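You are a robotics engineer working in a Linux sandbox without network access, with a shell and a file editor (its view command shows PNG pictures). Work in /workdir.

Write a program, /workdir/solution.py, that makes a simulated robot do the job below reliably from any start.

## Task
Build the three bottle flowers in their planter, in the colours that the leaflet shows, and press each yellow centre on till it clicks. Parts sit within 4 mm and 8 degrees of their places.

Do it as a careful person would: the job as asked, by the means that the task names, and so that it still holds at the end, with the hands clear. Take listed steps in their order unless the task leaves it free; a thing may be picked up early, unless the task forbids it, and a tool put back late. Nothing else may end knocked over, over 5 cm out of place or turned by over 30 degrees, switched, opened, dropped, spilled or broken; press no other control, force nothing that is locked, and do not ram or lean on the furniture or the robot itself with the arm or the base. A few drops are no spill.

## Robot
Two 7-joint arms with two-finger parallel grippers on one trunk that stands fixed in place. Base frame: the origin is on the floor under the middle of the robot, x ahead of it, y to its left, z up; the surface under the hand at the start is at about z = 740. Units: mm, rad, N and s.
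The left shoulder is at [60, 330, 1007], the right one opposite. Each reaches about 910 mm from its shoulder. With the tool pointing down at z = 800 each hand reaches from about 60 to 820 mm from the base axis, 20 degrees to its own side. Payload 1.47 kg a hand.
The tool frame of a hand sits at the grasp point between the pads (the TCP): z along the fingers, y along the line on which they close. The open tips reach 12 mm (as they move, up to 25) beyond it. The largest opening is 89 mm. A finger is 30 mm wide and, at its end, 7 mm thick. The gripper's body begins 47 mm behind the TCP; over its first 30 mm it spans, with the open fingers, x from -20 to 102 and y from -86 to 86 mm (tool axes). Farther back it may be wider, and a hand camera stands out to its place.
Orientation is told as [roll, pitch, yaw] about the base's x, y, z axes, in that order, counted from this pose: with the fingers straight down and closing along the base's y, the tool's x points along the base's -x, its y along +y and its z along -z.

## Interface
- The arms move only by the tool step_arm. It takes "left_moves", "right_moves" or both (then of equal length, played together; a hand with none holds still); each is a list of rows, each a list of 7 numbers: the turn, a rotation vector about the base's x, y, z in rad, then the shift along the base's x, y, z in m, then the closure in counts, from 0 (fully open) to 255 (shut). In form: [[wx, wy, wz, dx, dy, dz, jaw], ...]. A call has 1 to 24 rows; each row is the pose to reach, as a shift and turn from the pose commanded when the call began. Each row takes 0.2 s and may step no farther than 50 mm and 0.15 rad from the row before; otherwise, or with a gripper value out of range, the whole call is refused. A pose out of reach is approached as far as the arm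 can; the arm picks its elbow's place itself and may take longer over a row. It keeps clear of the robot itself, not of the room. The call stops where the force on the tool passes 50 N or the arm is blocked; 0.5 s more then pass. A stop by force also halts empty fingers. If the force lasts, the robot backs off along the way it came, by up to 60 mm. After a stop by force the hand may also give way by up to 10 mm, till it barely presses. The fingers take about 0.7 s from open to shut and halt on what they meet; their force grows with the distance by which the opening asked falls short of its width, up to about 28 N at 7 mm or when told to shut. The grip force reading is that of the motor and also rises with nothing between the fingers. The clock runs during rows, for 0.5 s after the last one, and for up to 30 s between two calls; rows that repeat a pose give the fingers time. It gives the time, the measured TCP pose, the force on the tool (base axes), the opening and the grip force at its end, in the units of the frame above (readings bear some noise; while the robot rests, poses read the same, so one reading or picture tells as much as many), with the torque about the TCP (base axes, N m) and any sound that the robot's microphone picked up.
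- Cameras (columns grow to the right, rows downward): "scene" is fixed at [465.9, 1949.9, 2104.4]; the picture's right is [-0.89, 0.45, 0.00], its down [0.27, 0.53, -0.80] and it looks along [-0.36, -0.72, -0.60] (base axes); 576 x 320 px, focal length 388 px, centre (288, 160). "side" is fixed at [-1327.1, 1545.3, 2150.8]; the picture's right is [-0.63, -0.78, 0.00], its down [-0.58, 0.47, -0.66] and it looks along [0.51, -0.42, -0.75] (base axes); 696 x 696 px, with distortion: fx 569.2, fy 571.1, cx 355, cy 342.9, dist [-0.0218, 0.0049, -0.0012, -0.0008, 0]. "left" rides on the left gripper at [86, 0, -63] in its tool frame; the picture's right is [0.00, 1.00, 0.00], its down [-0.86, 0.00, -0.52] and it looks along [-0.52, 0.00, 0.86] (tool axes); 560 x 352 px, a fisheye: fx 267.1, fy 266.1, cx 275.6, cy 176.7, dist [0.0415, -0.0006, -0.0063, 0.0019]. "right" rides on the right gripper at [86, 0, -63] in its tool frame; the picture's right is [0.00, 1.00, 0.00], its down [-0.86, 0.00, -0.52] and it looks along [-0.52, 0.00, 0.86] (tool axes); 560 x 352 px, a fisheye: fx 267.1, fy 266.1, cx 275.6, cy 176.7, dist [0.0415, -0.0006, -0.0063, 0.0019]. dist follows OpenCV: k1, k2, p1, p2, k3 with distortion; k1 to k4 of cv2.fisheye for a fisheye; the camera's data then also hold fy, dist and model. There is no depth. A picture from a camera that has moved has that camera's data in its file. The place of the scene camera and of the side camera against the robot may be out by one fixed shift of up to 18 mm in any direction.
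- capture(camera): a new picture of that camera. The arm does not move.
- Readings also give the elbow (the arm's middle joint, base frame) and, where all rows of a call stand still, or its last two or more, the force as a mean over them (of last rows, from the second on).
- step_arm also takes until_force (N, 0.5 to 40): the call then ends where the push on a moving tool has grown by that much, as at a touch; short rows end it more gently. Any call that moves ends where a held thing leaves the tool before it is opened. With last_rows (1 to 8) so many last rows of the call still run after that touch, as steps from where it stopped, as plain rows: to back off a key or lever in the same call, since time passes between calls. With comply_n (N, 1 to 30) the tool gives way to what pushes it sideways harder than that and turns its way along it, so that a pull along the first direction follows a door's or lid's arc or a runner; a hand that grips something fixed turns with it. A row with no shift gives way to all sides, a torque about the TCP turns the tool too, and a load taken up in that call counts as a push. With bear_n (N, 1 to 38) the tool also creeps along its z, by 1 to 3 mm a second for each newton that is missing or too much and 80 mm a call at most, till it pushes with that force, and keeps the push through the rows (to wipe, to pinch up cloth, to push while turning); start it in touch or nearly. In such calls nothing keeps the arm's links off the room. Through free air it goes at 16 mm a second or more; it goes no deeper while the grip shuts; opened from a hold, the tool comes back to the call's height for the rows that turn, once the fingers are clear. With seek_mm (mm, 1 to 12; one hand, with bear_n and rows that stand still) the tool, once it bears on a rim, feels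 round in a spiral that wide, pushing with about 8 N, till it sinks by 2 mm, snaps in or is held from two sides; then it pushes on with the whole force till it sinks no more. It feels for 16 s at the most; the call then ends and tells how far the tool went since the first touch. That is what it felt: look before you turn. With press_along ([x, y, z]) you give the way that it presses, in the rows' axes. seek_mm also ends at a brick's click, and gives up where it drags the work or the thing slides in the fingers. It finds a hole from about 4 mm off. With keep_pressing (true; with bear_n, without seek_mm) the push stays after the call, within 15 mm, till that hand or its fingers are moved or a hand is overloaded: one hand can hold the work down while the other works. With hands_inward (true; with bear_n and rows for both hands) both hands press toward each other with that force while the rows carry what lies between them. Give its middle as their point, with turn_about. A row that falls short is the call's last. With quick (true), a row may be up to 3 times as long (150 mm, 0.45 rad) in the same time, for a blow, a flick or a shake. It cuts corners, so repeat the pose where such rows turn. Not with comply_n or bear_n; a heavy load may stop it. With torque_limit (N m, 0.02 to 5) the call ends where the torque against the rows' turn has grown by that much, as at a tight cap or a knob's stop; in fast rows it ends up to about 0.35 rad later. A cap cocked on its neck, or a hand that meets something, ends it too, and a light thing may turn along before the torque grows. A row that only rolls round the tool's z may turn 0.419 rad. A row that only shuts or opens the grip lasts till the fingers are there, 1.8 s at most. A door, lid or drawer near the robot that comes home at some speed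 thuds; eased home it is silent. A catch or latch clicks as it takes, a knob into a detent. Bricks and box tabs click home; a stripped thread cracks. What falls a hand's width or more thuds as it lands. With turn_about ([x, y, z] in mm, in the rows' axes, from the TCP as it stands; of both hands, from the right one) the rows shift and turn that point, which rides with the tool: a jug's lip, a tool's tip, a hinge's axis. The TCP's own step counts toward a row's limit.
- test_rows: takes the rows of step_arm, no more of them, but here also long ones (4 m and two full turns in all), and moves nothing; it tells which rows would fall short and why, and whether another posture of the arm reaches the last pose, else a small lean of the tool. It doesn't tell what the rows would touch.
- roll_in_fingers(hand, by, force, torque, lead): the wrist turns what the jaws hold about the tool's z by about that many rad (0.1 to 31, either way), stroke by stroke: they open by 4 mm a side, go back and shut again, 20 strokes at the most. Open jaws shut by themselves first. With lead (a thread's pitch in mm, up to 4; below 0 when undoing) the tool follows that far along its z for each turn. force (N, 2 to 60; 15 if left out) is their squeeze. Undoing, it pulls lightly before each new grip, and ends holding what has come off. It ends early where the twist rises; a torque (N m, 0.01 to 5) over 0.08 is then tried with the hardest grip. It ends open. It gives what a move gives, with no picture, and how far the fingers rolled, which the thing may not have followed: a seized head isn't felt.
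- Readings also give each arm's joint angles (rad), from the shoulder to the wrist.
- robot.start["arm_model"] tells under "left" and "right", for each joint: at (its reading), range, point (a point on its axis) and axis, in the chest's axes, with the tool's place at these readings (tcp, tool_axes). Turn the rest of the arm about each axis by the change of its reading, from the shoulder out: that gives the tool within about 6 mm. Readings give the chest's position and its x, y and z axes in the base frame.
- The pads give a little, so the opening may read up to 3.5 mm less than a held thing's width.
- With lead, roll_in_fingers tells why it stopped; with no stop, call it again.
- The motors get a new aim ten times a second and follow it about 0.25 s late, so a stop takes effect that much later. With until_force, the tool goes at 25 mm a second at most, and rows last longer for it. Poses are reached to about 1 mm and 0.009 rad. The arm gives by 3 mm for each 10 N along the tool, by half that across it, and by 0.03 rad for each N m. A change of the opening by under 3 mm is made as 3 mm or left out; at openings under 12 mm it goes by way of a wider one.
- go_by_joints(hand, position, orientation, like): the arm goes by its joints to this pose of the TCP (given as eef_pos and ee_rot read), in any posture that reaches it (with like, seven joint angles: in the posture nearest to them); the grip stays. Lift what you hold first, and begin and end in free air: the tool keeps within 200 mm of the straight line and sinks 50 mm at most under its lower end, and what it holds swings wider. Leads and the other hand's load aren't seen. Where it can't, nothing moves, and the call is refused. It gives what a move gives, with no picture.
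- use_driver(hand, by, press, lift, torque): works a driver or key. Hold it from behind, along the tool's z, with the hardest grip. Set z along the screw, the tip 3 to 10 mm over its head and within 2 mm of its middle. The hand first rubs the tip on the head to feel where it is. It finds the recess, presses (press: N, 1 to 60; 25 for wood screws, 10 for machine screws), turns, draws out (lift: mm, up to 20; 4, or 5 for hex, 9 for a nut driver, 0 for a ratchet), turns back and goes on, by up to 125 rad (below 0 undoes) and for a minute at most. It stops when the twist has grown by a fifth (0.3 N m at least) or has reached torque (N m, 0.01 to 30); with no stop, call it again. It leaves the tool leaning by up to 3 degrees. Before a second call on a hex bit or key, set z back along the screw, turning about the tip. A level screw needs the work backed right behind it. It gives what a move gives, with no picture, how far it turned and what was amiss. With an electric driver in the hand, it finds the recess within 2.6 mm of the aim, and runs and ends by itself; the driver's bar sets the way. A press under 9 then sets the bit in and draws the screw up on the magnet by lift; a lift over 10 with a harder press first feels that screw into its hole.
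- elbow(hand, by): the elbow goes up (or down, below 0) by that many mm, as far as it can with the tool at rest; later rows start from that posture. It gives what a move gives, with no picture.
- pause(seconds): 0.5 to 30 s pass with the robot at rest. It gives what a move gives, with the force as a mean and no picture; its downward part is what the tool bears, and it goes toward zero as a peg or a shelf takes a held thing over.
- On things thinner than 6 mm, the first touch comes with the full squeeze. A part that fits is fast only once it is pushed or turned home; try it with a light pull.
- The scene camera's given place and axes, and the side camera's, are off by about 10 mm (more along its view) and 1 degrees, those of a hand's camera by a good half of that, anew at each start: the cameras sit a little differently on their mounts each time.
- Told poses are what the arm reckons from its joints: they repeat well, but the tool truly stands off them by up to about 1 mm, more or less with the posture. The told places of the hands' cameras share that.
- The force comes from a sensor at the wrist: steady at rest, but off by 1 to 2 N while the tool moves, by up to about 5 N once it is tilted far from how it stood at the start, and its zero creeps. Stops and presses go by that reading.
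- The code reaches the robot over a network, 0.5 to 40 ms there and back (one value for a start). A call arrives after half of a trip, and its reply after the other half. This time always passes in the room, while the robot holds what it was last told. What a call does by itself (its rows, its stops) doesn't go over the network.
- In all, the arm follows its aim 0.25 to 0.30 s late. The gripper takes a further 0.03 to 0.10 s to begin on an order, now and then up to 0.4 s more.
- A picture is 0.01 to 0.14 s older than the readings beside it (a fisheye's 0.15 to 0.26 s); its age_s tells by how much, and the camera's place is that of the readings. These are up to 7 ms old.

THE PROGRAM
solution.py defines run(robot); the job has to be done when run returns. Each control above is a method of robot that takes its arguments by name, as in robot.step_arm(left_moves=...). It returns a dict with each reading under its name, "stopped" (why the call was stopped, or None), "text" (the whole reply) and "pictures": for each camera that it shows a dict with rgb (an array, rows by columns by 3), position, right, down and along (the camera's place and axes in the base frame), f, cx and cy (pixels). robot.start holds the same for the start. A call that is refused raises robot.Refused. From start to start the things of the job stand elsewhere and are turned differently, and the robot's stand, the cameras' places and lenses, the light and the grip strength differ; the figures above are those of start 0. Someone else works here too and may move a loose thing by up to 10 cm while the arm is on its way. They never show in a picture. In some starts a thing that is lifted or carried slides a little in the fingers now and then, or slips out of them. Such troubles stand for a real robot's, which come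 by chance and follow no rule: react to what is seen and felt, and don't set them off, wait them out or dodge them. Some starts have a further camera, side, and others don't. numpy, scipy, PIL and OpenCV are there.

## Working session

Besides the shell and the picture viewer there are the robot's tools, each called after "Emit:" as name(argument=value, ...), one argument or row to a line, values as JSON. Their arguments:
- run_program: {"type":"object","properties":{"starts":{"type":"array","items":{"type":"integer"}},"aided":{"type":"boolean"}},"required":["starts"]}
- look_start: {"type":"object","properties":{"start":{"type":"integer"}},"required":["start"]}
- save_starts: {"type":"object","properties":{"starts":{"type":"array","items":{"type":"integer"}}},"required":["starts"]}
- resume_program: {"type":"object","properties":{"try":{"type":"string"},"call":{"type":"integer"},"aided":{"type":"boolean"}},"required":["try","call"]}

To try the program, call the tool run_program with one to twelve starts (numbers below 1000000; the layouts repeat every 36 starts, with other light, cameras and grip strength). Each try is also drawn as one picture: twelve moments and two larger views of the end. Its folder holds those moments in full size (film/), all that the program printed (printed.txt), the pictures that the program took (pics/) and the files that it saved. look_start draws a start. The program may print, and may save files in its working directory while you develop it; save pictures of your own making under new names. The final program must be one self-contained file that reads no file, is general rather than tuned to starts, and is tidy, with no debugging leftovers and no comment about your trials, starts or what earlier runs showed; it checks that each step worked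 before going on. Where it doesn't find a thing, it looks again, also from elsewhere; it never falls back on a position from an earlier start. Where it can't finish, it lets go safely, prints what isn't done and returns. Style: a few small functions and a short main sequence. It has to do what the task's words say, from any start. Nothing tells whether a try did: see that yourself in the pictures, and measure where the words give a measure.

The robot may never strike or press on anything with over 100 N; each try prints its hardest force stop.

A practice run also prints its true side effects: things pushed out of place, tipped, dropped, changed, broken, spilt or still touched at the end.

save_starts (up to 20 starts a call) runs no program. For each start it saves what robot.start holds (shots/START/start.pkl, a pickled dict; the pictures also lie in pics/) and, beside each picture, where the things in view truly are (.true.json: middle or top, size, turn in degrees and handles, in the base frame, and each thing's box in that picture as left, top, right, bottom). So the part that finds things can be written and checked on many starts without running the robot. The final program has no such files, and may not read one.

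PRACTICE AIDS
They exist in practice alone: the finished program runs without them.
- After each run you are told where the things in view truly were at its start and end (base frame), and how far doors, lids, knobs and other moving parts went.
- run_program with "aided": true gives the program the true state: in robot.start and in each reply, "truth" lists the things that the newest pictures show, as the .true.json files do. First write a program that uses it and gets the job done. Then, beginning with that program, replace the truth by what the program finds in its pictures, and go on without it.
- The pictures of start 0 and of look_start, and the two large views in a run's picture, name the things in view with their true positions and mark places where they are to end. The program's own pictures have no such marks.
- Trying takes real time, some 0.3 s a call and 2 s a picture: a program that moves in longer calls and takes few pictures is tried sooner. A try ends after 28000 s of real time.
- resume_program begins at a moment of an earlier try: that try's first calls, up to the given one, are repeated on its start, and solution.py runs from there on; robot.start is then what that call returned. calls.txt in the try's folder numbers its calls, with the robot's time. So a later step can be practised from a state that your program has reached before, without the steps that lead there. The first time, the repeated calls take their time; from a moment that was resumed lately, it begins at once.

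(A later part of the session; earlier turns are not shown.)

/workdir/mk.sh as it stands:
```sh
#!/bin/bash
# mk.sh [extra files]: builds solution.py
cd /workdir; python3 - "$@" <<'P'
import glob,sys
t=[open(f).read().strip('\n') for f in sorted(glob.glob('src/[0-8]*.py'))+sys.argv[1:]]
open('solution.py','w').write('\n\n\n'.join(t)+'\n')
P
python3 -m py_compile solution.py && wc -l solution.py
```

```bash
cd /workdir && cat src/70_work.py src/90_main.py
```

```text
# ---------------------------------------------------------------- the work

# Places to look from, for the left hand: x, y and lean. The second set is for a second look.
LOOKOUTS = (((500, 420, 0.4), (690, 400, 0.7), (640, 60, 0.75)), ((720, 500, 0.6), (600, 280, 0.55), (420, 0, 0.3)))
# Where to try round a mouth, the likeliest first; x runs along the hand's heading, where a held part is least sure.
PROBES = sorted((np.array([1.5 * x + 0.75 * (y % 2), 1.3 * y, 0]) for x in range(-6, 7) for y in range(-4, 5)),
                key=lambda offset: np.hypot(offset[0] / 1.5, offset[1]))


class Stuck(Exception):
    """The job cannot be carried on."""


class Setback(Exception):
    """A step did not work and has to be begun again."""


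def home_of(hand):
    return tool_pose((380, 480 * hand.sign, 1100), 0.3 * hand.sign, 0.1)


def look_round(hand, places):
    """Pictures from high above this hand's half of the table."""
    pictures = []
    for x, y, lean in places:
        hand.go(tool_pose((x, y * hand.sign, 1080), 0, lean))
        pictures.append(hand.capture())
    return pictures


def survey(hands):
    """Calibrates both cameras and finds everything. Returns the table and the colours of each kind, pot by pot."""
    for hand in hands:
        hand.go(moved(hand.pose, UP * (1100 - hand.pose[2, 3])))
        hand.swing(home_of(hand))
    views = []
    for places in LOOKOUTS:
        for hand in hands:
            hand.open(FULL_OPENING)
            pictures = look_round(hand, places)
            if places is LOOKOUTS[0]:
                pictures += hand.calibrate(np.array([600, 150 * hand.sign, 1140]))
            views += [hand.view(picture, hand.opening) for picture in pictures]
            hand.go(home_of(hand))
        planter, planter_share = find_planter(views)
        leaflet, leaflet_share = find_leaflet(views, planter)
        beside = [view.without(pieces_of(LEAFLET, leaflet)) for view in views]
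        parts = find_kit(beside)
        missing = [part.name for part in parts if part.pose is None]
        missing += [name for name, share in (("planter", planter_share), ("leaflet", leaflet_share)) if share < 0.3]
        if not missing:
            colours = {kind: read_leaflet(views, leaflet, kind) if kind.name in PRINTED_RINGS else kind.colours
                       for kind in KINDS}
            return Table(planter, leaflet, plan_map(beside, "wood", TABLE + 9), parts), colours
    raise Stuck("not found: " + ", ".join(missing))


class Builder:
    def __init__(self, hands, table, colours):
        self.hands, self.hand, self.table, self.colours = hands, hands[0], table, colours
        self.struck = set()  # the pots whose flowers may have been struck
        self.part = None  # what the hand holds, with:
        self.held = self.origin = self.width = self.play = None  # its pose in the tool and before, and two openings

    # ---- moving about

    def use(self, hand):
        if hand is not self.hand:
            self.travel(home_of(self.hand))
        self.hand = hand

    def best_hand(self, plan):
        """The hand whose plan costs least, and that plan, which begins with its cost."""
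        plans = [(hand, plan(hand)) for hand in self.hands]
        return min(plans, key=lambda pair: pair[1][0] + 0.15 * (pair[0] is not self.hand))

    def points(self):
        points = hand_points(round(self.hand.opening))
        return points if self.part is None else np.vstack([points, apply(self.held, self.part.skin)])

    def travel(self, goal, gap=20):
        """Takes the hand, with what it holds, over everything to a pose."""
        hand, room = self.hand, self.table.room()
        for attempt in range(3):
            far = not hand.near(goal, 120)
            goals, easy = room.route(hand, goal, self.points(), gap)
            easy = easy and (self.part is not None or not hand.wound())
            arrived = goals and (easy or attempt or not far) and hand.go(*goals)
            self.check_grip()
            if arrived:
                return
            high = [within_reach(hand.shoulder, moved(end, UP * (1200 - end[2, 3])), 60) for end in (hand.pose, goal)]
            if hand.bumped:
                self.struck = {0, 1, 2}
                hand.go(moved(hand.pose, UP * 60))
                break
            hand.raise_elbow()
            hand.go(moved(hand.pose, UP * 30), high[0])
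            if not hand.swing(high[1]) and hand.pose[2, 3] > 1100:
                hand.swing(moved(home_of(hand), UP * 100))
        hand.failures.append(goal)
        raise Setback("the arm did not get there")

    def easiest(self, poses, prices):
        poses = np.array([within_reach(self.hand.shoulder, pose) for pose in poses])
        return poses[np.argmin(self.table.room().cost(self.hand, poses, self.points()) + prices)]

    def look_beside(self, pose, lift):
        """A view of what lies under the fingers at this pose, from a little above and to the side."""
        ahead = turn(UP * heading_of(pose))
        poses = [moved(pose, ahead @ (x, y, lift + z)) for z in (0, 40, 90)
                 for x, y in ((-40, 40), (-40, -40), (-60, 0), (0, 50), (0, -50))]
        self.travel(self.easiest(poses, 0.02 * np.arange(len(poses))))
        return self.hand.look()

    def look_at(self, point, distance, earlier=()):
        """A clear view of a point from about this distance, and from another side than the earlier views."""
        hand = self.hand
        tools = [tool_pose((0, 0, 0), hand.bearing(frame(point)) + heading, lean)
                 for heading in np.linspace(-1.2, 1.2, 7) for lean in (0.1, 0.35, 0.6, 0.85)]
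        poses = np.array([moved(tool, point - apply(tool @ hand.camera, unit(np.array([aside, -0.15, 1])) * back))
                          for tool in tools for aside in (-0.4, 0, 0.4) for back in distance * np.array([1, 1.3, 1.7])])
        eyes = (poses @ hand.camera)[:, :3, 3]
        prices = 2 * np.linalg.norm(eyes - point, axis=1) / distance + 3 * self.table.room().hides(point, eyes)
        prices += 0.1 * turned(poses, hand.pose) + BARRED * (strain(hand.shoulder, poses) >= BARRED)
        for view in earlier:
            prices += 3 * ramp(np.linalg.norm(unit(eyes - point) - unit(view.pose[:3, 3] - point), axis=1), 0.7, 0.2)
        self.travel(self.easiest(poses, prices))
        return hand.look()

    def look_about(self, point, distance, count, without):
        views = []
        for _ in range(count):
            view = self.look_at(point, distance, views)
            held = [] if self.part is None else pieces_of(self.part.shape, self.hand.pose @ self.held)
            views.append(view.without(pieces_of(LEAFLET, self.table.leaflet) + held + without))
        return views

    # ---- finding

    def inspect(self, part, grasp):
        """Takes a close look at a standing part that is about to be gripped, and tells whether it is there."""
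        hover = moved(grasp, way_out(grasp) * (part.height - part.kind.grip + 35))
        views = [self.look_beside(hover, 40)]
        self.travel(self.easiest([moved(hover, UP * z) for z in (0, 30, 60)], (0, 0.02, 0.04)), 10)
        views.append(self.hand.look())
        if part.tall:
            starts, tilt, enough = [part.pose @ upright((0, 0, 0), yaw) for yaw in (0, np.pi)], 0.03, 1
        else:
            starts, tilt, enough = [part.pose] + rest_poses(part, part.middle() - UP * part.height / 2), 0.2, 0.85
        pose, share = settle(views, part.shape, starts, (5, 5, 4, tilt, tilt, 0.15), enough, (14, 8, 4, 2.5, 2))
        if part.kind is CENTRE_KIND:  # its outline tells little of its tilt, so it is level unless it clearly is not
            level, level_share = fit(views, part.shape, frame(pose[:3, 3]), (5, 5, 4, 0, 0, 0))
            pose = level if tilt_of(pose) < 0.25 or level_share > share - 0.08 else pose
        part.pose = pose if min(share, agreement(views[-1:], part.shape, pose)) > 0.3 else None
        return part.pose is not None

    def look_for(self, part, place=None):
        """Looks from afar at a place, or closely at the part, which may lie any way up. Tells whether it shows."""
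        point, distance = (part.middle(), 160 + part.height / 3) if place is None else (place, 330)
        unlike = [other for other in self.table.parts if part.colour not in other.shape]
        views = self.look_about(point, distance, 3, self.table.pieces([part, *unlike]))
        part.pose = find_stray(views, part)
        if part.pose is not None and part.kind in (STEM_KIND, CENTRE_KIND):
            part.pose = (tip_side if part.tall else hole_side)(views, part)
        return part.pose is not None

    def search(self, part):
        """Looks for a part that was moved or dropped: first where it was last, then all over the table."""
        first = np.append(part.last_seen[:2], TABLE)
        others = box((400, 720), (-520, -180, 180, 520), (TABLE,))
        for place in [first, *sorted(others, key=lambda place: np.linalg.norm(place - first))]:
            self.use(max(self.hands, key=lambda hand: hand.sign * place[1] + 200 * (hand is self.hand)))
            if self.look_for(part, place) and self.look_for(part):
                part.studied = True
                return
        raise Stuck(f"the {part.name} is lost")

    def find_planter_again(self):
        planter, share = find_planter(self.look_about(self.table.planter[:3, 3] + UP * 40, 380, 3, []))
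        if share > 0.3:
            self.table.move_planter(planter)

    # ---- holding

    def holding(self):
        return self.hand.opening > 0.65 * self.width

    def check_grip(self):
        if self.part is not None and not self.holding():
            part, self.part = self.part, None
            part.lose(self.hand.pose @ self.held)
            self.struck |= {pot for pot in range(3)
                            if np.linalg.norm(part.last_seen[:2] - self.table.on_pot(pot, 0)[:2, 3]) < 150}
            raise Setback(f"the {part.name} has slipped out of the fingers")

    def measure_grip(self, view, wary=True):
        """Finds how the part sits between the fingers. A big change, or if wary any, takes a clearly better fit."""
        view, shape, pads = view.in_frame(self.hand.pose), self.part.shape, frame(UP * 18)
        freedom, reaches = (2, 0.5, 2, 0.02, 0.01 if self.part.kind is CENTRE_KIND else 0.08, 0.05), (6, 4, 2.5, 2)
        if not wary:
            held, share = fit([view], shape, self.held, freedom, reaches)
            self.held = held if share > 0.45 else self.held
        starts = [self.held] + [self.held @ upright((0, 0, 0), roll) for roll in (-0.35, 0.35) if self.part.kind.period]
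        starts += [pads @ frame(rotation=turn([0, swing, 0])) @ inverse(pads) @ self.held for swing in (-0.2, 0.2)]
        starts += [moved(self.held, -self.hand.pose[2, :3] * sink) for sink in (5, 12)]
        enough, gain = (0.5, 0.15) if self.part.kind is STEM_KIND else (0.85, 0.08)
        held, share = settle([view], shape, starts, freedom, enough, reaches)
        before, after = (on_edges(view, pieces_of(shape, pose)) for pose in (self.held, held))
        if share > max(0.45, agreement([view], shape, self.held) + gain) and after > before + 0.12:
            self.held = held

    def fetch(self, part, pot):
        """Picks a part up with a grip that suits this pot, or with no pot, setting it down upright."""
        hand, pose = self.hand, part.pose
        cost, grasp = self.table.best_grasp(hand, part, pot, 0.03)
        hand.open(part.play())
        if not (self.look_for(part) if part.fallen() else self.inspect(part, grasp)):
            part.lose(pose)
            raise Setback(f"the {part.name} is not where it was")
        cost, grasp = self.table.best_grasp(hand, part, pot, 0.3)
        if cost >= BARRED:
            raise Setback(f"no room to grip the {part.name}")
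        self.grip(part, grasp)
        hand.feel(way_out(grasp) * part.kind.draw, 15)
        self.check_grip()
        self.measure_grip(hand.look(), wary=False)

    def grip(self, part, grasp):
        hand, out, width, self.play = self.hand, way_out(grasp), part.width(), part.play()
        top = apply(part.pose, part.corners)[:, 2].max() - apply(grasp, hand_points(width))[:, 2].min()
        if abs(hand.opening - self.play) > 3:
            hand.open(self.play)
        self.travel(moved(grasp, out * (top + 14)), 5)
        if not hand.feel((grasp - hand.pose)[:3, 3] - out * 3 * part.fallen(), 4, 3):
            hand.slide(out * (finger_advance(width) - finger_advance(self.play)))
        self.origin, self.held = part.pose, inverse(hand.pose) @ part.pose
        part.lose(part.pose)
        if hand.near(grasp, 6):
            hand.open(0)
            if abs(hand.opening - width) < max(4, width / 5):
                self.part, self.width = part, hand.opening
                return
            hand.open(max(self.play, hand.opening + 6))
        hand.failures.append(grasp)
        hand.slide(out * (top + 30))
        raise Setback(f"the fingers missed the {part.name}")

    def let_go(self, way):
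        part, self.part = self.part, None
        part.pose = self.hand.pose @ self.held
        self.hand.open(self.play)
        above = self.table.room().levels[2][cells(self.hand.pose[:3, 3])] - apply(part.pose, UP * part.kind.grip)[2]
        self.hand.slide(way * np.clip(above + 30, 40, 100), 12)

    def foot(self):
        return (self.hand.pose @ self.held)[:3, 3]

    # ---- putting on

    def find_mouth(self, pot, views):
        """Where the foot of the held part has to enter and where it has to end, or None if that doesn't show."""
        table, kind = self.table, self.part.kind
        if kind in (STEM_KIND, SLEEVE_KIND):
            planter, share = fit(views, PLANTER, table.planter, (4, 4, 1.5, 0, 0, 0.03))
            if share < 0.45:
                return None
            table.move_planter(planter)
        if kind is STEM_KIND:
            pot_pose, share = fit(views, POT_TOP, table.on_pot(pot, 0), (1.5, 1.5, 0.5, 0, 0, 0), (3, 2))
            return pot_pose[:3, 3], pot_pose[:3, 3] + UP * kind.seat
        stem, share = fit(views, STEM_TIP, table.on_pot(pot, STEM_KIND.seat), (4, 4, 1.5, 0, 0, 0), (14, 8, 4, 2.5, 2))
        mouth = stem[:3, 3] + UP * (kind.mouth - STEM_KIND.seat)
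        end = table.on_pot(pot, 0)[:3, 3] if kind is SLEEVE_KIND else mouth + UP * (kind.seat - kind.mouth)
        return (mouth, end) if share > 0.3 else None

    def over(self, point, yaw):
        """The tool's pose with the held part upright and its foot at this point."""
        return upright(point, yaw_of(self.table.planter) + yaw) @ inverse(self.held)

    def mouth_views(self, pot, yaw):
        """Two views of a pot or its stem; where they can, with the hand turned as it will be when putting on."""
        if not -0.4 < lean_in_hand(self.held) < 0.85:
            return self.look_about(self.table.on_pot(pot, self.part.kind.mouth)[:3, 3], 210, 3, [])
        hover, views = self.over(self.table.on_pot(pot, self.part.kind.mouth + 14)[:3, 3], yaw), []
        for pose, lift in ((hover, 15), (moved(hover, turn(UP * heading_of(hover)) @ (-5, -50, 0)), 0)):
            view = self.look_beside(pose, lift)
            self.measure_grip(view)
            views.append(view.without(pieces_of(self.part.shape, self.hand.pose @ self.held)))
        return views

    def bring(self, pot):
        """Carries the held part to its pot. Returns its turn, the mouth and the end of its way in."""
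        hand, table, kind = self.hand, self.table, self.part.kind
        for _ in range(2):
            yaws = yaws_of(kind)
            poses = np.array([self.over(table.on_pot(pot, kind.seat)[:3, 3], yaw) for yaw in yaws])
            costs = table.place_costs(hand, self.part, pot, poses) + 0.05 * turned(poses, hand.pose)
            if costs.min() >= BARRED:
                raise Setback(f"no room to put the {self.part.name} on")
            yaw = yaws[costs.argmin()]
            way = self.find_mouth(pot, self.mouth_views(pot, yaw))
            if way:
                return yaw, *way
            self.find_planter_again()
        raise Setback("the pot does not show")

    def thread(self, yaw, mouth, end, tries, slack):
        """Starts the held part into its hole or onto its stem, trying round the mouth if it stands on the rim."""
        hand, depth, rim = self.hand, min(14, (mouth - end)[2] - 4), mouth[2] + 2
        self.travel(self.over(mouth + UP * 12, yaw), 4)
        for attempt, offset in enumerate(PROBES[:tries]):
            if attempt % 9 == 0:
                self.measure_grip(hand.look(), wary=attempt == 0)
            aim = mouth + turn(UP * heading_of(hand.pose)) @ offset
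            hand.go(self.over(np.append(aim[:2], rim + 3), yaw))
            for force in (4, 6):
                hand.feel(aim - UP * depth - self.foot(), force, 0.9)
                if self.foot()[2] < mouth[2] - depth + slack or not self.holding():
                    return True
                if self.foot()[2] > mouth[2] - 2.5:
                    break
            rim = max(mouth[2], self.foot()[2])
            hand.slide(UP * (rim + (12 if attempt % 9 == 8 else 4) - self.foot()[2]))
        return False

    def lower(self, end):
        """Slides the threaded part down till it sits, and lets it go."""
        while self.holding() and self.foot()[2] > end[2] + 12:
            way = end - self.foot()
            if not self.hand.feel(way * min(90, -way[2] - 8) / -way[2], 6):
                break
        for force in (3, 6, 9):
            if self.holding() and self.foot()[2] > end[2] + 2.5:
                self.hand.feel(end - UP * 4 - self.foot(), force, 1.2)
        self.let_go(way_out(self.hand.pose))

    def press(self, room):
        """Pushes down, harder step by step, and sinks by `room` at most. Returns whether it clicked, and the force."""
        hand, floor, pushed = self.hand, self.hand.pose[2, 3] - room, 0
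        down = -UP - 0.2 * turn(UP * hand.bearing(hand.pose))[:, 0]  # under load the arm gives outward
        for step in (8, 4, *[2.5] * 12):
            clicked, pushed = "snap" in hand.slide(down * step, 2)["text"], pushed + step
            if clicked or hand.force[2] > 32 or hand.pose[2, 3] < floor:
                break
        force, sunk = hand.force[2], floor + room - hand.pose[2, 3]
        return "snap" in hand.slide(-down * pushed - UP * sunk, 4)["text"] or clicked, force

    def press_with_fingertips(self, centre):
        hand = self.hand
        hand.open(0)
        above = touching(hand.pose, apply(centre.pose, UP * (centre.height + 4)))
        clicked = hand.go(above) and self.press(16)[0]
        hand.go(moved(above, UP * 25))
        return clicked

    def press_on(self, seat):
        """Presses the threaded centre home while it is held, and if it slides in the grip, with the fingertips."""
        hand, centre = self.hand, self.part
        clicked, force = self.press(self.foot()[2] - seat[2, 3] + 7) if self.holding() else (False, 0)
        if not clicked and force < 5 and self.holding():
            hand.slide(UP * 40)
            raise Setback("the centre has missed the stem")
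        self.let_go(way_out(hand.pose))
        self.sits(centre, seat)
        for _ in range(2):
            if not clicked:
                clicked = self.press_with_fingertips(centre)
                self.sits(centre, seat)
        return clicked

    def sits(self, part, seat):
        """Tells whether a part that was let go on its flower is at its seat; in doubt it looks from other sides."""
        rolls = sorted(0.35 * np.arange(-6, 7), key=abs)[:int(part.kind.period / 0.34) or 1]
        starts = [moved(seat, UP * lift) @ upright((0, 0, 0), roll)
                  for roll in rolls for lift in (0, 8, 20, part.pose[2, 3] - seat[2, 3])]
        views, seen, slack = [], False, 5 if part.kind is CENTRE_KIND else 3.5
        for _ in range(3):
            views.append(self.look_at(part.middle(), 180, views) if views else self.hand.look())
            pose, share = settle(views[-2:], part.shape, starts, (2, 2, 3, 0.01, 0.01, 0.1), 0.7, (8, 4, 2.5, 2))
            if share > 0.35:
                part.pose, seen = pose, True
                twist = abs(wrap(yaw_of(pose) - yaw_of(seat), part.kind.period)) if part.kind.period else 0
                if pose[2, 3] < seat[2, 3] + slack and twist < 0.08:
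                    return True
        if not seen:
            part.lose(seat)
            raise Setback(f"the {part.name} is not on its flower")
        return False

    def put_on(self, pot):
        hand, part = self.hand, self.part
        for tries, slack in ((18, 1.5), (54, 3.5)):
            yaw, mouth, end = self.bring(pot)
            if self.thread(yaw, mouth, end, tries, slack):
                break
        else:
            raise Setback(f"the {part.name} does not go on")
        seat = upright(end, yaw_of(self.table.planter) + yaw)
        if part.kind is CENTRE_KIND:
            part.sits, part.pot, part.pose = self.press_on(seat), pot, seat
        else:
            self.lower(end)
            self.adjust(part, pot, seat)

    def adjust(self, part, pot, seat):
        """Checks the topmost part of a flower, and sets it right if it stands too high or is turned."""
        part.pot, part.sits = None, False
        for last in (False, False, True):
            part.sits = self.sits(part, seat)
            if part.sits or last:
                break
            twist = wrap(yaw_of(part.pose) - yaw_of(seat), part.kind.period or 2 * np.pi)
            part.pose = upright(np.append(seat[:2, 3], part.pose[2, 3]), yaw_of(seat) + twist)
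            hand, (cost, grasp) = self.best_hand(lambda hand: self.table.best_regrasp(hand, part, pot, seat))
            if cost >= BARRED:
                break
            self.use(hand)
            self.grip(part, grasp)
            lifted = [upright(self.foot() + UP * 5, yaw_of(seat) + rest) for rest in np.linspace(twist, 0, 4)]
            hand.go(*(lifted @ inverse(self.held)))
            self.lower(seat[:3, 3])
        part.pot, part.pose = pot, seat

    # ---- the order of things

    def put_aside(self, room):
        """Sets the held part down, as upright as may be, where it will be easy to take again."""
        hand, part, held = self.hand, self.part, self.held
        level = setting_down(part, self.origin, held, self.play)[0]
        if part.kind is STEM_KIND and tilt_of(self.origin) < 0.05:
            goal = self.origin @ inverse(held)
        else:
            goal = self.table.resting_place(hand, part, held, level, self.play, room)
        self.travel(moved(goal, UP * part.kind.draw))
        hand.feel(-UP * (part.kind.draw + 4), 3, 2)
        self.check_grip()
        tipping = tilt_of(goal @ held) > 0.08
        self.let_go(-hand.pose[:3, 2] if tipping else way_out(hand.pose))
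        if tipping:
            part.lose(part.pose)

    def drag(self, part):
        """Draws a part that cannot be gripped where it lies into the open."""
        hand, (cost, tool, shift) = self.best_hand(lambda hand: self.table.best_drag(hand, part))
        if cost >= BARRED:
            raise Stuck(f"the {part.name} is out of reach")
        self.use(hand)
        hand.open(0)
        self.travel(moved(tool, UP * 30), 5)
        if not hand.feel(-UP * 48, 3, 2.2):
            hand.slide(shift, 4.5, bear_n=5, press_along=[0, 0, -1])
        part.lose(moved(part.pose, shift))
        hand.failures.append(tool)  # should the part have stayed, the next try will differ
        hand.slide(UP * 50)

    def rearrange(self, part, room):
        """Makes a part easier to put on: takes it up and sets it down elsewhere, or failing that, drags it."""
        hand, (cost, _) = self.best_hand(lambda hand: self.table.best_grasp(hand, part, None))
        if cost < BARRED:
            self.use(hand)
            self.fetch(part, None)
            self.put_aside(room)
        elif part.studied:
            self.drag(part)
        else:
            part.lose(part.pose)

    def make_way(self, part):
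        """Moves a part out now if the flowers would leave too little room to reach it later."""
        table, flowers = self.table, self.table.built(part.kind)
        rooms = table.room([part]), table.room([other for other in table.parts if other is part or other.tall], flowers)
        now, later = (min(table.picks(hand, part, room)[1].min() for hand in self.hands) for room in rooms)
        if later > max(2.5, now + 1) and now < BARRED:
            self.rearrange(part, table.room(extra=flowers))

    def choose(self, kind):
        """The cost, part, pot and hand to go on with: the hardest pair of the easiest pairing."""
        def way(part, pot):
            hand, (cost, _) = self.best_hand(lambda hand: table.best_grasp(hand, part, pot))
            return cost, part, pot, hand

        table = self.table
        parts = [part for part in table.loose() if part.kind is kind]
        pots = [pot for pot in range(3) if all(part.kind is not kind for part in table.flower(pot))]
        ways = {(part, pot): way(part, pot) for part in parts for pot in pots if part.colour == self.colours[kind][pot]}
        pairings = [[ways[pair] for pair in zip(parts, order)] for order in permutations(pots)
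                    if all(pair in ways for pair in zip(parts, order))]
        pairing = min(pairings, key=lambda pairs: sum(min(way[0], 20) for way in pairs))
        return max(pairing, key=lambda way: way[0] if way[0] < BARRED or way[1].fallen() else -way[0])

    def add_next(self):
        cost, part, pot, hand = self.choose(self.table.loose()[0].kind)
        if cost >= BARRED:
            self.rearrange(part, self.table.room([part]))
            raise Setback(f"the {part.name} had to be set right first")
        self.use(hand)
        self.fetch(part, pot)
        self.put_on(pot)

    def recover(self):
        """Frees the hand, finds what has moved, and checks the flowers that may have been struck."""
        if self.part is not None:
            self.put_aside(self.table.room())
        for part in self.table.parts:
            if part.pose is None:
                self.search(part)
        while self.struck:
            pot = self.struck.pop()
            for top in self.table.flower(pot)[-1:]:
                if top.kind.period:
                    self.adjust(top, pot, top.pose)

    def persist(self, step, *subjects):
        """Does a step, and does it again after a setback."""
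        for _ in range(15):
            try:
                self.recover()
                return step(*subjects)
            except Setback as setback:
                print("Going on after a setback:", setback)
        raise Stuck("too many setbacks")

    def withdraw(self):
        """Sets down what is held, if anything, and takes the hand clear."""
        for _ in range(3):
            with suppress(Setback, self.hand.robot.Refused):
                if self.part is not None:
                    self.put_aside(self.table.room())
                return self.travel(home_of(self.hand))
def run(robot):
    hands = [Hand(robot, "left"), Hand(robot, "right")]
    try:
        builder = Builder(hands, *survey(hands))
    except Stuck as trouble:
        print("Nothing was built;", trouble)
        return
    parts = builder.table.parts
    try:
        for part in parts:
            if not part.tall:
                builder.persist(builder.make_way, part)
        while builder.table.loose():
            builder.persist(builder.add_next)
    except (Stuck, robot.Refused) as trouble:
        print("Stopped:", trouble)
    builder.withdraw()
    undone = [part.name for part in parts if not part.sits]
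    print("Not in place: " + ", ".join(undone) if undone else "All three flowers are built.")
```

```bash
cd /workdir && cat exp/debug.py && ./mk.sh src/90_main.py exp/debug.py
```

```text
import pickle, time, traceback
np.set_printoptions(precision=1, suppress=True, linewidth=200)
SHOTS, LOG, STACK, NOW, INSIDE, HANDS = [], [], [], [0.0], [], {}
def log(*a): LOG.append('%5.0f ' % NOW[0] + '. ' * len(STACK) + ' '.join(str(x) for x in a))
def pp(p): return '%s ax%s yaw %.0f' % (p[:3, 3], np.degrees(p[:2, 2]) if p[2, 2] > .7 else np.round(p[:3, 2], 2), np.degrees(yaw_of(p)))
BUILDERS = []; _init = Builder.__init__
def init(b, *a): _init(b, *a); BUILDERS.append(b)
Builder.__init__ = init
_capture = Hand.capture
def capture(h):
    pic = _capture(h); SHOTS.append(dict(name='/'.join(STACK), side=h.side, pic=pic, pose=h.pose.copy(), opening=h.opening, camera=h.camera, balance=h.balance, held=[(b.part.kind.name, b.part.colour, b.held) for b in BUILDERS if b.part])); log('pic', len(SHOTS) - 1); return pic
Hand.capture = capture
_read = Hand.read
def read(h, r):
    _read(h, r); HANDS[h.side] = h; NOW[0] = r['time_s']; heard = [l for l in r['text'].split('\n') if l.startswith('heard')]
    j = np.array(r[h.side + '_joint angles']); m = posture(h.shoulder, h.pose)
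    log(h.side[0], h.pose[:3, 3], 'h%.0f l%.0f' % (np.degrees(heading_of(h.pose)), np.degrees(np.arccos(np.clip(-h.pose[2, 2], -1, 1)))), 'F', h.force, 'w', h.opening, 'elb%.0f j6 %.1f j3 %.1f' % (np.linalg.norm(r[h.side + '_elbow'] - m[2]), j[5], j[2]), 'TOUCH' if 'changed by as much as was asked' in (r['stopped'] or '') else (r['stopped'] or '')[:150], *heard)
    if heard and 'snap' not in str(heard): print('heard %.0f' % NOW[0], heard[0][7:30])
    return r
Hand.read = read
_fit = fit
def fit(views, shape, pose, freedom, reaches=(8, 5, 3, 2)):
    p, s = _fit(views, shape, pose, freedom, reaches)
    if STACK and STACK[-1] not in ('survey', 'search', 'find_planter_again') and not INSIDE: log('fit', list(shape), pp(p), 'd', (p - pose)[:3, 3], 'share %.2f' % s)
    return p, s
_settle = settle
def settle(views, shape, starts, *a):
    INSIDE.append(1); p, s = _settle(views, shape, starts, *a); INSIDE.pop(); log('settle', list(shape), pp(p), 'd', (p - starts[0])[:3, 3], 'share %.2f' % s); return p, s
def traced(f, name):
    def g(*a, **k):
        log(name, *[getattr(x, 'name', x) for x in a if isinstance(x, (Part, Kind, int))]); STACK.append(name)
        try: return f(*a, **k)
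        except Setback as e: log('SETBACK', e); raise
        finally: STACK.pop()
    return g
for n in dir(Builder):
    if n in 'look_for drag rearrange inspect search fetch let_go bring find_planter_again thread lower press put_on put_aside make_way add_next adjust press_with_fingertips sits grip turn_over'.split(): setattr(Builder, n, traced(getattr(Builder, n), n))
survey = traced(survey, 'survey'); Hand.swing = traced(Hand.swing, 'swing')
_route = Room.route
def route(r, h, goal, points, gap):
    g, e = _route(r, h, goal, points, gap)
    if not g: log('NOROUTE', pp(goal), r.crowding(h.shoulder, goal[None], points), r.crowding(h.shoulder, shifted(goal[None], -UP * gap), points)); print('NOROUTE %.0f' % NOW[0], '/'.join(STACK))
    return g, e
Room.route = route
_run = run
def run(robot):
    t0 = time.time()
    try: _run(robot)
    except Exception: traceback.print_exc(); raise
    finally:
        for s in SHOTS:
            if s['name'] == 'survey':
                s.update(camera=HANDS[s['side']].camera, balance=HANDS[s['side']].balance)
        pickle.dump(SHOTS, open('shots.pkl', 'wb')); open('log.txt', 'w').write('\n'.join(LOG) + '\n'); print('real %.0f cpu %.0f pics %d' % (time.time() - t0, time.process_time(), len(SHOTS)))
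1851 solution.py
```

Emit:
run_program(
  starts=[140,141,142,143,144,145,146,147],
)

```text
start 140: the program ran to its end; ended at 843 s after 489 calls; force stops 0; side effects: none; picture: runs/033_start140/film.png
truly, at the start (base frame, mm): plaster planter middle [490.0, 0.0, 780.0], turned -90.0 degrees; flower stem middle [405.0, -395.0, 826.0], turned -90.0 degrees; leaf sleeve middle [398.0, -313.0, 787.0], turned -90.0 degrees; large petal ring middle [721.0, 458.0, 749.0], turned -18.0 degrees; small petal ring middle [362.0, 115.0, 749.0], turned 147.0 degrees; flower stem middle [490.0, -395.0, 826.0], turned -90.0 degrees; leaf sleeve middle [490.0, -313.0, 787.0], turned -90.0 degrees; large petal ring middle [360.0, 440.0, 755.0], turned 46.0 degrees; small petal ring middle [610.0, 39.0, 749.0], turned -46.0 degrees; flower stem middle [575.0, -395.0, 826.0], turned -90.0 degrees; leaf sleeve middle [582.0, -313.0, 787.0], turned -90.0 degrees; large petal ring middle [510.0, 387.0, 758.0], turned -90.0 degrees; small petal ring middle [558.0, 193.0, 758.0], turned 34.0 degrees; flower centre middle [531.0, -490.0, 747.0], turned -98.0 degrees; flower centre middle [638.0, -104.0, 747.0], turned 136.0 degrees; flower centre middle [382.0, -80.0, 747.0], turned 65.0 degrees
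truly, at the end (base frame, mm): plaster planter middle [490.0, 0.0, 780.0], turned -90.0 degrees; flower stem middle [490.0, 94.0, 847.0], turned -37.0 degrees; leaf sleeve middle [490.0, 94.0, 838.0], turned -64.0 degrees; large petal ring middle [490.0, 95.0, 885.0], turned -30.0 degrees; small petal ring middle [488.0, 96.0, 904.0], turned 156.0 degrees; flower stem middle [490.0, -94.0, 833.0], turned -55.0 degrees; leaf sleeve middle [490.0, -1.0, 858.0], turned -64.0 degrees; large petal ring middle [490.0, -1.0, 905.0], turned 149.0 degrees; small petal ring middle [491.0, 0.0, 924.0], turned 11.0 degrees; flower stem middle [490.0, 0.0, 867.0], turned -62.0 degrees; leaf sleeve middle [490.0, -95.0, 824.0], turned -65.0 degrees; large petal ring middle [489.0, -95.0, 871.0], turned -90.0 degrees; small petal ring middle [491.0, -94.0, 890.0], turned 11.0 degrees; flower centre middle [490.0, 0.0, 941.0], turned -97.0 degrees; flower centre middle [490.0, -94.0, 907.0], turned 136.0 degrees; flower centre middle [490.0, 95.0, 921.0], turned 113.0 degrees
All three flowers are built.
real 1519 cpu 97 pics 119

start 141: the program ran to its end; ended at 861 s after 504 calls; force stops 0; side effects: none; picture: runs/033_start141/film.png
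truly, at the start (base frame, mm): plaster planter middle [417.0, 66.0, 780.0], turned -90.0 degrees; flower stem middle [350.0, -332.0, 826.0], turned -83.0 degrees; leaf sleeve middle [333.0, -252.0, 787.0], turned -83.0 degrees; large petal ring middle [721.0, 392.0, 749.0], turned 81.0 degrees; small petal ring middle [324.0, 314.0, 758.0], turned 142.0 degrees; flower stem middle [435.0, -322.0, 826.0], turned -83.0 degrees; leaf sleeve middle [424.0, -240.0, 787.0], turned -83.0 degrees; large petal ring middle [304.0, 485.0, 751.0], turned 154.0 degrees; small petal ring middle [529.0, 285.0, 758.0], turned -118.0 degrees; flower stem middle [519.0, -311.0, 826.0], turned -83.0 degrees; leaf sleeve middle [516.0, -229.0, 787.0], turned -83.0 degrees; large petal ring middle [461.0, 457.0, 758.0], turned -97.0 degrees; small petal ring middle [536.0, 155.0, 749.0], turned -34.0 degrees; flower centre middle [565.0, -477.0, 747.0], turned -33.0 degrees; flower centre middle [294.0, 48.0, 747.0], turned 156.0 degrees; flower centre middle [322.0, -47.0, 747.0], turned -33.0 degrees
truly, at the end (base frame, mm): plaster planter middle [417.0, 66.0, 780.0], turned -90.0 degrees; flower stem middle [417.0, -27.0, 833.0], turned -11.0 degrees; leaf sleeve middle [418.0, 159.0, 838.0], turned -65.0 degrees; large petal ring middle [418.0, 160.0, 885.0], turned 91.0 degrees; small petal ring middle [416.0, 160.0, 904.0], turned 155.0 degrees; flower stem middle [417.0, 66.0, 867.0], turned -48.0 degrees; leaf sleeve middle [417.0, 65.0, 858.0], turned -64.0 degrees; large petal ring middle [417.0, 66.0, 905.0], turned -90.0 degrees; small petal ring middle [417.0, 65.0, 924.0], turned -131.0 degrees; flower stem middle [417.0, 160.0, 847.0], turned -40.0 degrees;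 leaf sleeve middle [418.0, -28.0, 824.0], turned -65.0 degrees; large petal ring middle [418.0, -27.0, 871.0], turned -149.0 degrees; small petal ring middle [418.0, -28.0, 890.0], turned -59.0 degrees; flower centre middle [417.0, 66.0, 941.0], turned -19.0 degrees; flower centre middle [417.0, -27.0, 907.0], turned 133.0 degrees; flower centre middle [418.0, 160.0, 921.0], turned 15.0 degrees
All three flowers are built.
real 1555 cpu 100 pics 119

start 142: the program ran to its end; ended at 868 s after 495 calls; force stops 0; side effects: none; picture: runs/033_start142/film.png
truly, at the start (base frame, mm): plaster planter middle [507.0, 82.0, 780.0], turned -80.0 degrees; flower stem middle [421.0, -314.0, 826.0], turned -88.0 degrees; leaf sleeve middle [411.0, -232.0, 787.0], turned -88.0 degrees; large petal ring middle [746.0, 428.0, 749.0], turned 148.0 degrees; small petal ring middle [312.0, 385.0, 753.0], turned -138.0 degrees; flower stem middle [506.0, -311.0, 826.0], turned -88.0 degrees; leaf sleeve middle [503.0, -229.0, 787.0], turned -88.0 degrees; large petal ring middle [328.0, 487.0, 758.0], turned -98.0 degrees; small petal ring middle [597.0, 319.0, 758.0], turned -46.0 degrees; flower stem middle [591.0, -309.0, 826.0], turned -88.0 degrees; leaf sleeve middle [595.0, -226.0, 787.0], turned -88.0 degrees; large petal ring middle [490.0, 533.0, 758.0], turned 92.0 degrees; small petal ring middle [391.0, 215.0, 749.0], turned -158.0 degrees; flower centre middle [404.0, -100.0, 756.0], turned 172.0 degrees; flower centre middle [628.0, -2.0, 747.0], turned -168.0 degrees; flower centre middle [619.0, -157.0, 756.0], turned 90.0 degrees
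truly, at the end (base frame, mm): plaster planter middle [507.0, 82.0, 780.0], turned -80.0 degrees; leaf sleeve middle [524.0, -11.0, 824.0], turned -54.0 degrees; large petal ring middle [492.0, 174.0, 885.0], turned 100.0 degrees; small petal ring middle [491.0, 173.0, 904.0], turned -123.0 degrees; flower stem middle [507.0, 81.0, 867.0], turned -56.0 degrees; leaf sleeve middle [508.0, 81.0, 858.0], turned -55.0 degrees; large petal ring middle [507.0, 81.0, 905.0], turned -140.0 degrees; small petal ring middle [507.0, 80.0, 924.0], turned -123.0 degrees; flower stem middle [524.0, -10.0, 833.0], turned -75.0 degrees; leaf sleeve middle [491.0, 173.0, 838.0], turned -55.0 degrees; large petal ring middle [524.0, -10.0, 871.0], turned 40.0 degrees; small petal ring middle [525.0, -11.0, 890.0], turned -50.0 degrees; flower centre middle [492.0, 174.0, 921.0], turned -150.0 degrees; flower centre middle [507.0, 81.0, 941.0], turned -124.0 degrees; flower centre middle [524.0, -10.0, 907.0], turned 89.0 degrees; flower first parts board middle [460.0, 415.0, 750.0], turned -87.0 degrees
All three flowers are built.
real 1570 cpu 100 pics 119

start 143: the program ran to its end; ended at 906 s after 514 calls; force stops 0; side effects: none; picture: runs/033_start143/film.png
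truly, at the start (base frame, mm): plaster planter middle [522.0, -79.0, 780.0], turned -70.0 degrees; flower stem middle [445.0, -463.0, 826.0], turned -90.0 degrees; leaf sleeve middle [437.0, -381.0, 787.0], turned -90.0 degrees; large petal ring middle [742.0, 305.0, 749.0], turned 10.0 degrees; small petal ring middle [716.0, 184.0, 749.0], turned 74.0 degrees; flower stem middle [530.0, -463.0, 826.0], turned -90.0 degrees; leaf sleeve middle [529.0, -381.0, 787.0], turned -90.0 degrees; large petal ring middle [378.0, 246.0, 751.0], turned 57.0 degrees; small petal ring middle [651.0, -62.0, 749.0], turned -101.0 degrees; flower stem middle [615.0, -462.0, 826.0], turned -90.0 degrees; leaf sleeve middle [621.0, -380.0, 787.0], turned -90.0 degrees; large petal ring middle [540.0, 272.0, 758.0], turned -90.0 degrees; small petal ring middle [397.0, -18.0, 749.0], turned -172.0 degrees; flower centre middle [675.0, -422.0, 753.0], turned 148.0 degrees; flower centre middle [705.0, -582.0, 747.0], turned -63.0 degrees; flower centre middle [384.0, -172.0, 747.0], turned 108.0 degrees
truly, at the end (base frame, mm): plaster planter middle [522.0, -78.0, 780.0], turned -70.0 degrees; flower stem middle [554.0, -167.0, 833.0], turned -66.0 degrees; leaf sleeve middle [490.0, 10.0, 838.0], turned -45.0 degrees; large petal ring middle [490.0, 11.0, 885.0], turned -10.0 degrees; small petal ring middle [492.0, 12.0, 904.0], turned 32.0 degrees; flower stem middle [522.0, -78.0, 867.0], turned -101.0 degrees; leaf sleeve middle [523.0, -79.0, 858.0], turned -44.0 degrees; large petal ring middle [522.0, -77.0, 905.0], turned -10.0 degrees; small petal ring middle [522.0, -78.0, 924.0], turned -112.0 degrees; flower stem middle [490.0, 10.0, 847.0], turned -102.0 degrees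; leaf sleeve middle [555.0, -168.0, 824.0], turned -44.0 degrees; large petal ring middle [555.0, -168.0, 871.0], turned 170.0 degrees; small petal ring middle [556.0, -168.0, 890.0], turned -42.0 degrees; flower centre middle [490.0, 11.0, 921.0], turned 153.0 degrees; flower centre middle [555.0, -167.0, 907.0], turned -60.0 degrees; flower centre middle [522.0, -77.0, 941.0], turned 109.0 degrees
All three flowers are built.
real 1596 cpu 91 pics 119

start 144: the program ran to its end; ended at 839 s after 492 calls; force stops 0; side effects: none; picture: runs/033_start144/film.png
truly, at the start (base frame, mm): plaster planter middle [607.0, -6.0, 780.0], turned -97.0 degrees; flower stem middle [513.0, -413.0, 826.0], turned -86.0 degrees; leaf sleeve middle [499.0, -332.0, 787.0], turned -86.0 degrees; large petal ring middle [688.0, 382.0, 759.0], turned 12.0 degrees; small petal ring middle [579.0, 185.0, 758.0], turned -131.0 degrees; flower stem middle [598.0, -406.0, 826.0], turned -86.0 degrees; leaf sleeve middle [591.0, -324.0, 787.0], turned -86.0 degrees; large petal ring middle [480.0, 132.0, 749.0], turned 127.0 degrees; small petal ring middle [685.0, 265.0, 758.0], turned -46.0 degrees; flower stem middle [682.0, -399.0, 826.0], turned -86.0 degrees; leaf sleeve middle [683.0, -317.0, 787.0], turned -86.0 degrees; large petal ring middle [497.0, 525.0, 749.0], turned 94.0 degrees; small petal ring middle [481.0, 28.0, 749.0], turned -167.0 degrees; flower centre middle [471.0, -427.0, 756.0], turned 152.0 degrees; flower centre middle [746.0, -423.0, 753.0], turned -108.0 degrees; flower centre middle [759.0, -48.0, 747.0], turned 15.0 degrees
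truly, at the end (base frame, mm): plaster planter middle [607.0, -6.0, 780.0], turned -97.0 degrees; flower stem middle [595.0, -99.0, 833.0], turned -61.0 degrees; leaf sleeve middle [596.0, -100.0, 824.0], turned -72.0 degrees; large petal ring middle [619.0, 89.0, 885.0], turned 22.0 degrees; small petal ring middle [617.0, 87.0, 904.0], turned -139.0 degrees; flower stem middle [607.0, -6.0, 867.0], turned -81.0 degrees; leaf sleeve middle [607.0, -7.0, 858.0], turned -72.0 degrees; large petal ring middle [607.0, -5.0, 905.0], turned 144.0 degrees; small petal ring middle [607.0, -6.0, 924.0], turned -65.0 degrees; flower stem middle [619.0, 88.0, 847.0], turned -26.0 degrees; leaf sleeve middle [619.0, 87.0, 838.0], turned -70.0 degrees; large petal ring middle [596.0, -99.0, 871.0], turned 84.0 degrees; small petal ring middle [594.0, -97.0, 890.0], turned 148.0 degrees; flower centre middle [596.0, -98.0, 907.0], turned 151.0 degrees; flower centre middle [607.0, -5.0, 941.0], turned -111.0 degrees; flower centre middle [619.0, 88.0, 921.0], turned 27.0 degrees
All three flowers are built.
real 1528 cpu 85 pics 119

start 145: the program ran to its end; ended at 849 s after 485 calls; force stops 0; side effects: none; picture: runs/033_start145/film.png
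truly, at the start (base frame, mm): plaster planter middle [555.0, 24.0, 780.0], turned -88.0 degrees; flower stem middle [455.0, -345.0, 826.0], turned -90.0 degrees; leaf sleeve middle [448.0, -263.0, 787.0], turned -90.0 degrees; large petal ring middle [667.0, 508.0, 758.0], turned 140.0 degrees; small petal ring middle [673.0, 122.0, 749.0], turned -168.0 degrees; flower stem middle [540.0, -345.0, 826.0], turned -90.0 degrees; leaf sleeve middle [540.0, -263.0, 787.0], turned -90.0 degrees; large petal ring middle [397.0, 403.0, 758.0], turned 18.0 degrees; small petal ring middle [557.0, 263.0, 758.0], turned -161.0 degrees; flower stem middle [625.0, -345.0, 826.0], turned -90.0 degrees; leaf sleeve middle [632.0, -263.0, 787.0], turned -90.0 degrees; large petal ring middle [424.0, 190.0, 749.0], turned -78.0 degrees; small petal ring middle [426.0, 65.0, 749.0], turned 63.0 degrees; flower centre middle [433.0, -14.0, 747.0], turned 91.0 degrees; flower centre middle [749.0, -335.0, 747.0], turned -59.0 degrees; flower centre middle [652.0, -453.0, 747.0], turned -30.0 degrees
truly, at the end (base frame, mm): plaster planter middle [555.0, 24.0, 780.0], turned -88.0 degrees; flower stem middle [555.0, 25.0, 867.0], turned -59.0 degrees; leaf sleeve middle [555.0, 24.0, 858.0], turned -62.0 degrees; large petal ring middle [552.0, 118.0, 885.0], turned 32.0 degrees; small petal ring middle [551.0, 117.0, 904.0], turned -130.0 degrees; flower stem middle [559.0, -69.0, 833.0], turned -39.0 degrees; leaf sleeve middle [559.0, -70.0, 824.0], turned -62.0 degrees; large petal ring middle [555.0, 25.0, 905.0], turned -28.0 degrees; small petal ring middle [554.0, 24.0, 924.0], turned -131.0 degrees; flower stem middle [552.0, 119.0, 847.0], turned -75.0 degrees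; leaf sleeve middle [552.0, 118.0, 838.0], turned -63.0 degrees; large petal ring middle [559.0, -69.0, 871.0], turned -28.0 degrees; small petal ring middle [559.0, -67.0, 890.0], turned 86.0 degrees; flower centre middle [555.0, 25.0, 941.0], turned 99.0 degrees; flower centre middle [559.0, -69.0, 907.0], turned -38.0 degrees; flower centre middle [552.0, 119.0, 921.0], turned 27.0 degrees
All three flowers are built.
real 1535 cpu 90 pics 119

start 146: the program ran to its end; ended at 894 s after 527 calls; force stops 0; side effects: none; picture: runs/033_start146/film.png
truly, at the start (base frame, mm): plaster planter middle [682.0, 52.0, 780.0], turned -97.0 degrees; flower stem middle [605.0, -345.0, 826.0], turned -90.0 degrees; leaf sleeve middle [598.0, -263.0, 787.0], turned -90.0 degrees; large petal ring middle [734.0, 402.0, 758.0], turned 99.0 degrees; small petal ring middle [567.0, 114.0, 749.0], turned -109.0 degrees; flower stem middle [690.0, -345.0, 826.0], turned -90.0 degrees; leaf sleeve middle [690.0, -263.0, 787.0], turned -90.0 degrees; large petal ring middle [551.0, 324.0, 758.0], turned -17.0 degrees; small petal ring middle [813.0, 41.0, 749.0], turned 87.0 degrees; flower stem middle [775.0, -345.0, 826.0], turned -90.0 degrees; leaf sleeve middle [782.0, -263.0, 787.0], turned -90.0 degrees; large petal ring middle [711.0, 572.0, 749.0], turned -86.0 degrees; small petal ring middle [730.0, 308.0, 758.0], turned -77.0 degrees; flower centre middle [655.0, -452.0, 747.0], turned -55.0 degrees; flower centre middle [742.0, -409.0, 747.0], turned -23.0 degrees; flower centre middle [537.0, -55.0, 747.0], turned -87.0 degrees
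truly, at the end (base frame, mm): plaster planter middle [682.0, 52.0, 780.0], turned -97.0 degrees; flower stem middle [694.0, 145.0, 847.0], turned -16.0 degrees; leaf sleeve middle [694.0, 144.0, 838.0], turned -73.0 degrees; large petal ring middle [694.0, 146.0, 885.0], turned 83.0 degrees; small petal ring middle [695.0, 144.0, 904.0], turned -68.0 degrees; flower stem middle [670.0, -42.0, 833.0], turned -70.0 degrees; leaf sleeve middle [670.0, -42.0, 824.0], turned -72.0 degrees; large petal ring middle [682.0, 52.0, 905.0], turned -97.0 degrees; small petal ring middle [681.0, 51.0, 924.0], turned -140.0 degrees; flower stem middle [682.0, 52.0, 867.0], turned -89.0 degrees; leaf sleeve middle [682.0, 51.0, 858.0], turned -72.0 degrees; large petal ring middle [670.0, -42.0, 871.0], turned -37.0 degrees; small petal ring middle [669.0, -43.0, 890.0], turned -138.0 degrees; flower centre middle [670.0, -42.0, 907.0], turned -62.0 degrees; flower centre middle [682.0, 52.0, 941.0], turned -30.0 degrees; flower centre middle [694.0, 145.0, 921.0], turned -82.0 degrees
All three flowers are built.
real 1602 cpu 85 pics 122

start 147: the program ran to its end; ended at 909 s after 525 calls; force stops 0; side effects: none; picture: runs/033_start147/film.png
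truly, at the start (base frame, mm): plaster planter middle [600.0, 4.0, 780.0], turned -85.0 degrees; flower stem middle [469.0, -413.0, 826.0], turned -94.0 degrees; leaf sleeve middle [468.0, -330.0, 787.0], turned -94.0 degrees; large petal ring middle [763.0, 468.0, 749.0], turned 7.0 degrees; small petal ring middle [481.0, 177.0, 758.0], turned 95.0 degrees; flower stem middle [554.0, -419.0, 826.0], turned -94.0 degrees; leaf sleeve middle [560.0, -337.0, 787.0], turned -94.0 degrees; large petal ring middle [610.0, 528.0, 749.0], turned -67.0 degrees; small petal ring middle [724.0, -96.0, 749.0], turned -111.0 degrees; flower stem middle [639.0, -425.0, 826.0], turned -94.0 degrees; leaf sleeve middle [652.0, -343.0, 787.0], turned -94.0 degrees; large petal ring middle [626.0, 360.0, 759.0], turned -111.0 degrees; small petal ring middle [488.0, 324.0, 758.0], turned 100.0 degrees; flower centre middle [472.0, 58.0, 747.0], turned -129.0 degrees; flower centre middle [443.0, -58.0, 747.0], turned -178.0 degrees; flower centre middle [700.0, -213.0, 756.0], turned 106.0 degrees
truly, at the end (base frame, mm): plaster planter middle [600.0, 4.0, 780.0], turned -85.0 degrees; flower stem middle [608.0, -89.0, 833.0], turned -71.0 degrees; leaf sleeve middle [609.0, -90.0, 824.0], turned -59.0 degrees; large petal ring middle [592.0, 98.0, 885.0], turned -25.0 degrees; small petal ring middle [592.0, 100.0, 904.0], turned 88.0 degrees; flower stem middle [592.0, 98.0, 847.0], turned -33.0 degrees; leaf sleeve middle [601.0, 4.0, 858.0], turned -59.0 degrees; large petal ring middle [601.0, 5.0, 905.0], turned -86.0 degrees; small petal ring middle [599.0, 3.0, 924.0], turned -127.0 degrees; flower stem middle [600.0, 4.0, 867.0], turned -72.0 degrees; leaf sleeve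 middle [592.0, 97.0, 838.0], turned -61.0 degrees; large petal ring middle [608.0, -89.0, 871.0], turned -85.0 degrees; small petal ring middle [609.0, -91.0, 890.0], turned -55.0 degrees; flower centre middle [592.0, 98.0, 921.0], turned -154.0 degrees; flower centre middle [600.0, 5.0, 941.0], turned 173.0 degrees; flower centre middle [608.0, -89.0, 907.0], turned 104.0 degrees
Going on after a setback: the red large ring is not where it was
All three flowers are built.
real 1640 cpu 113 pics 130
```

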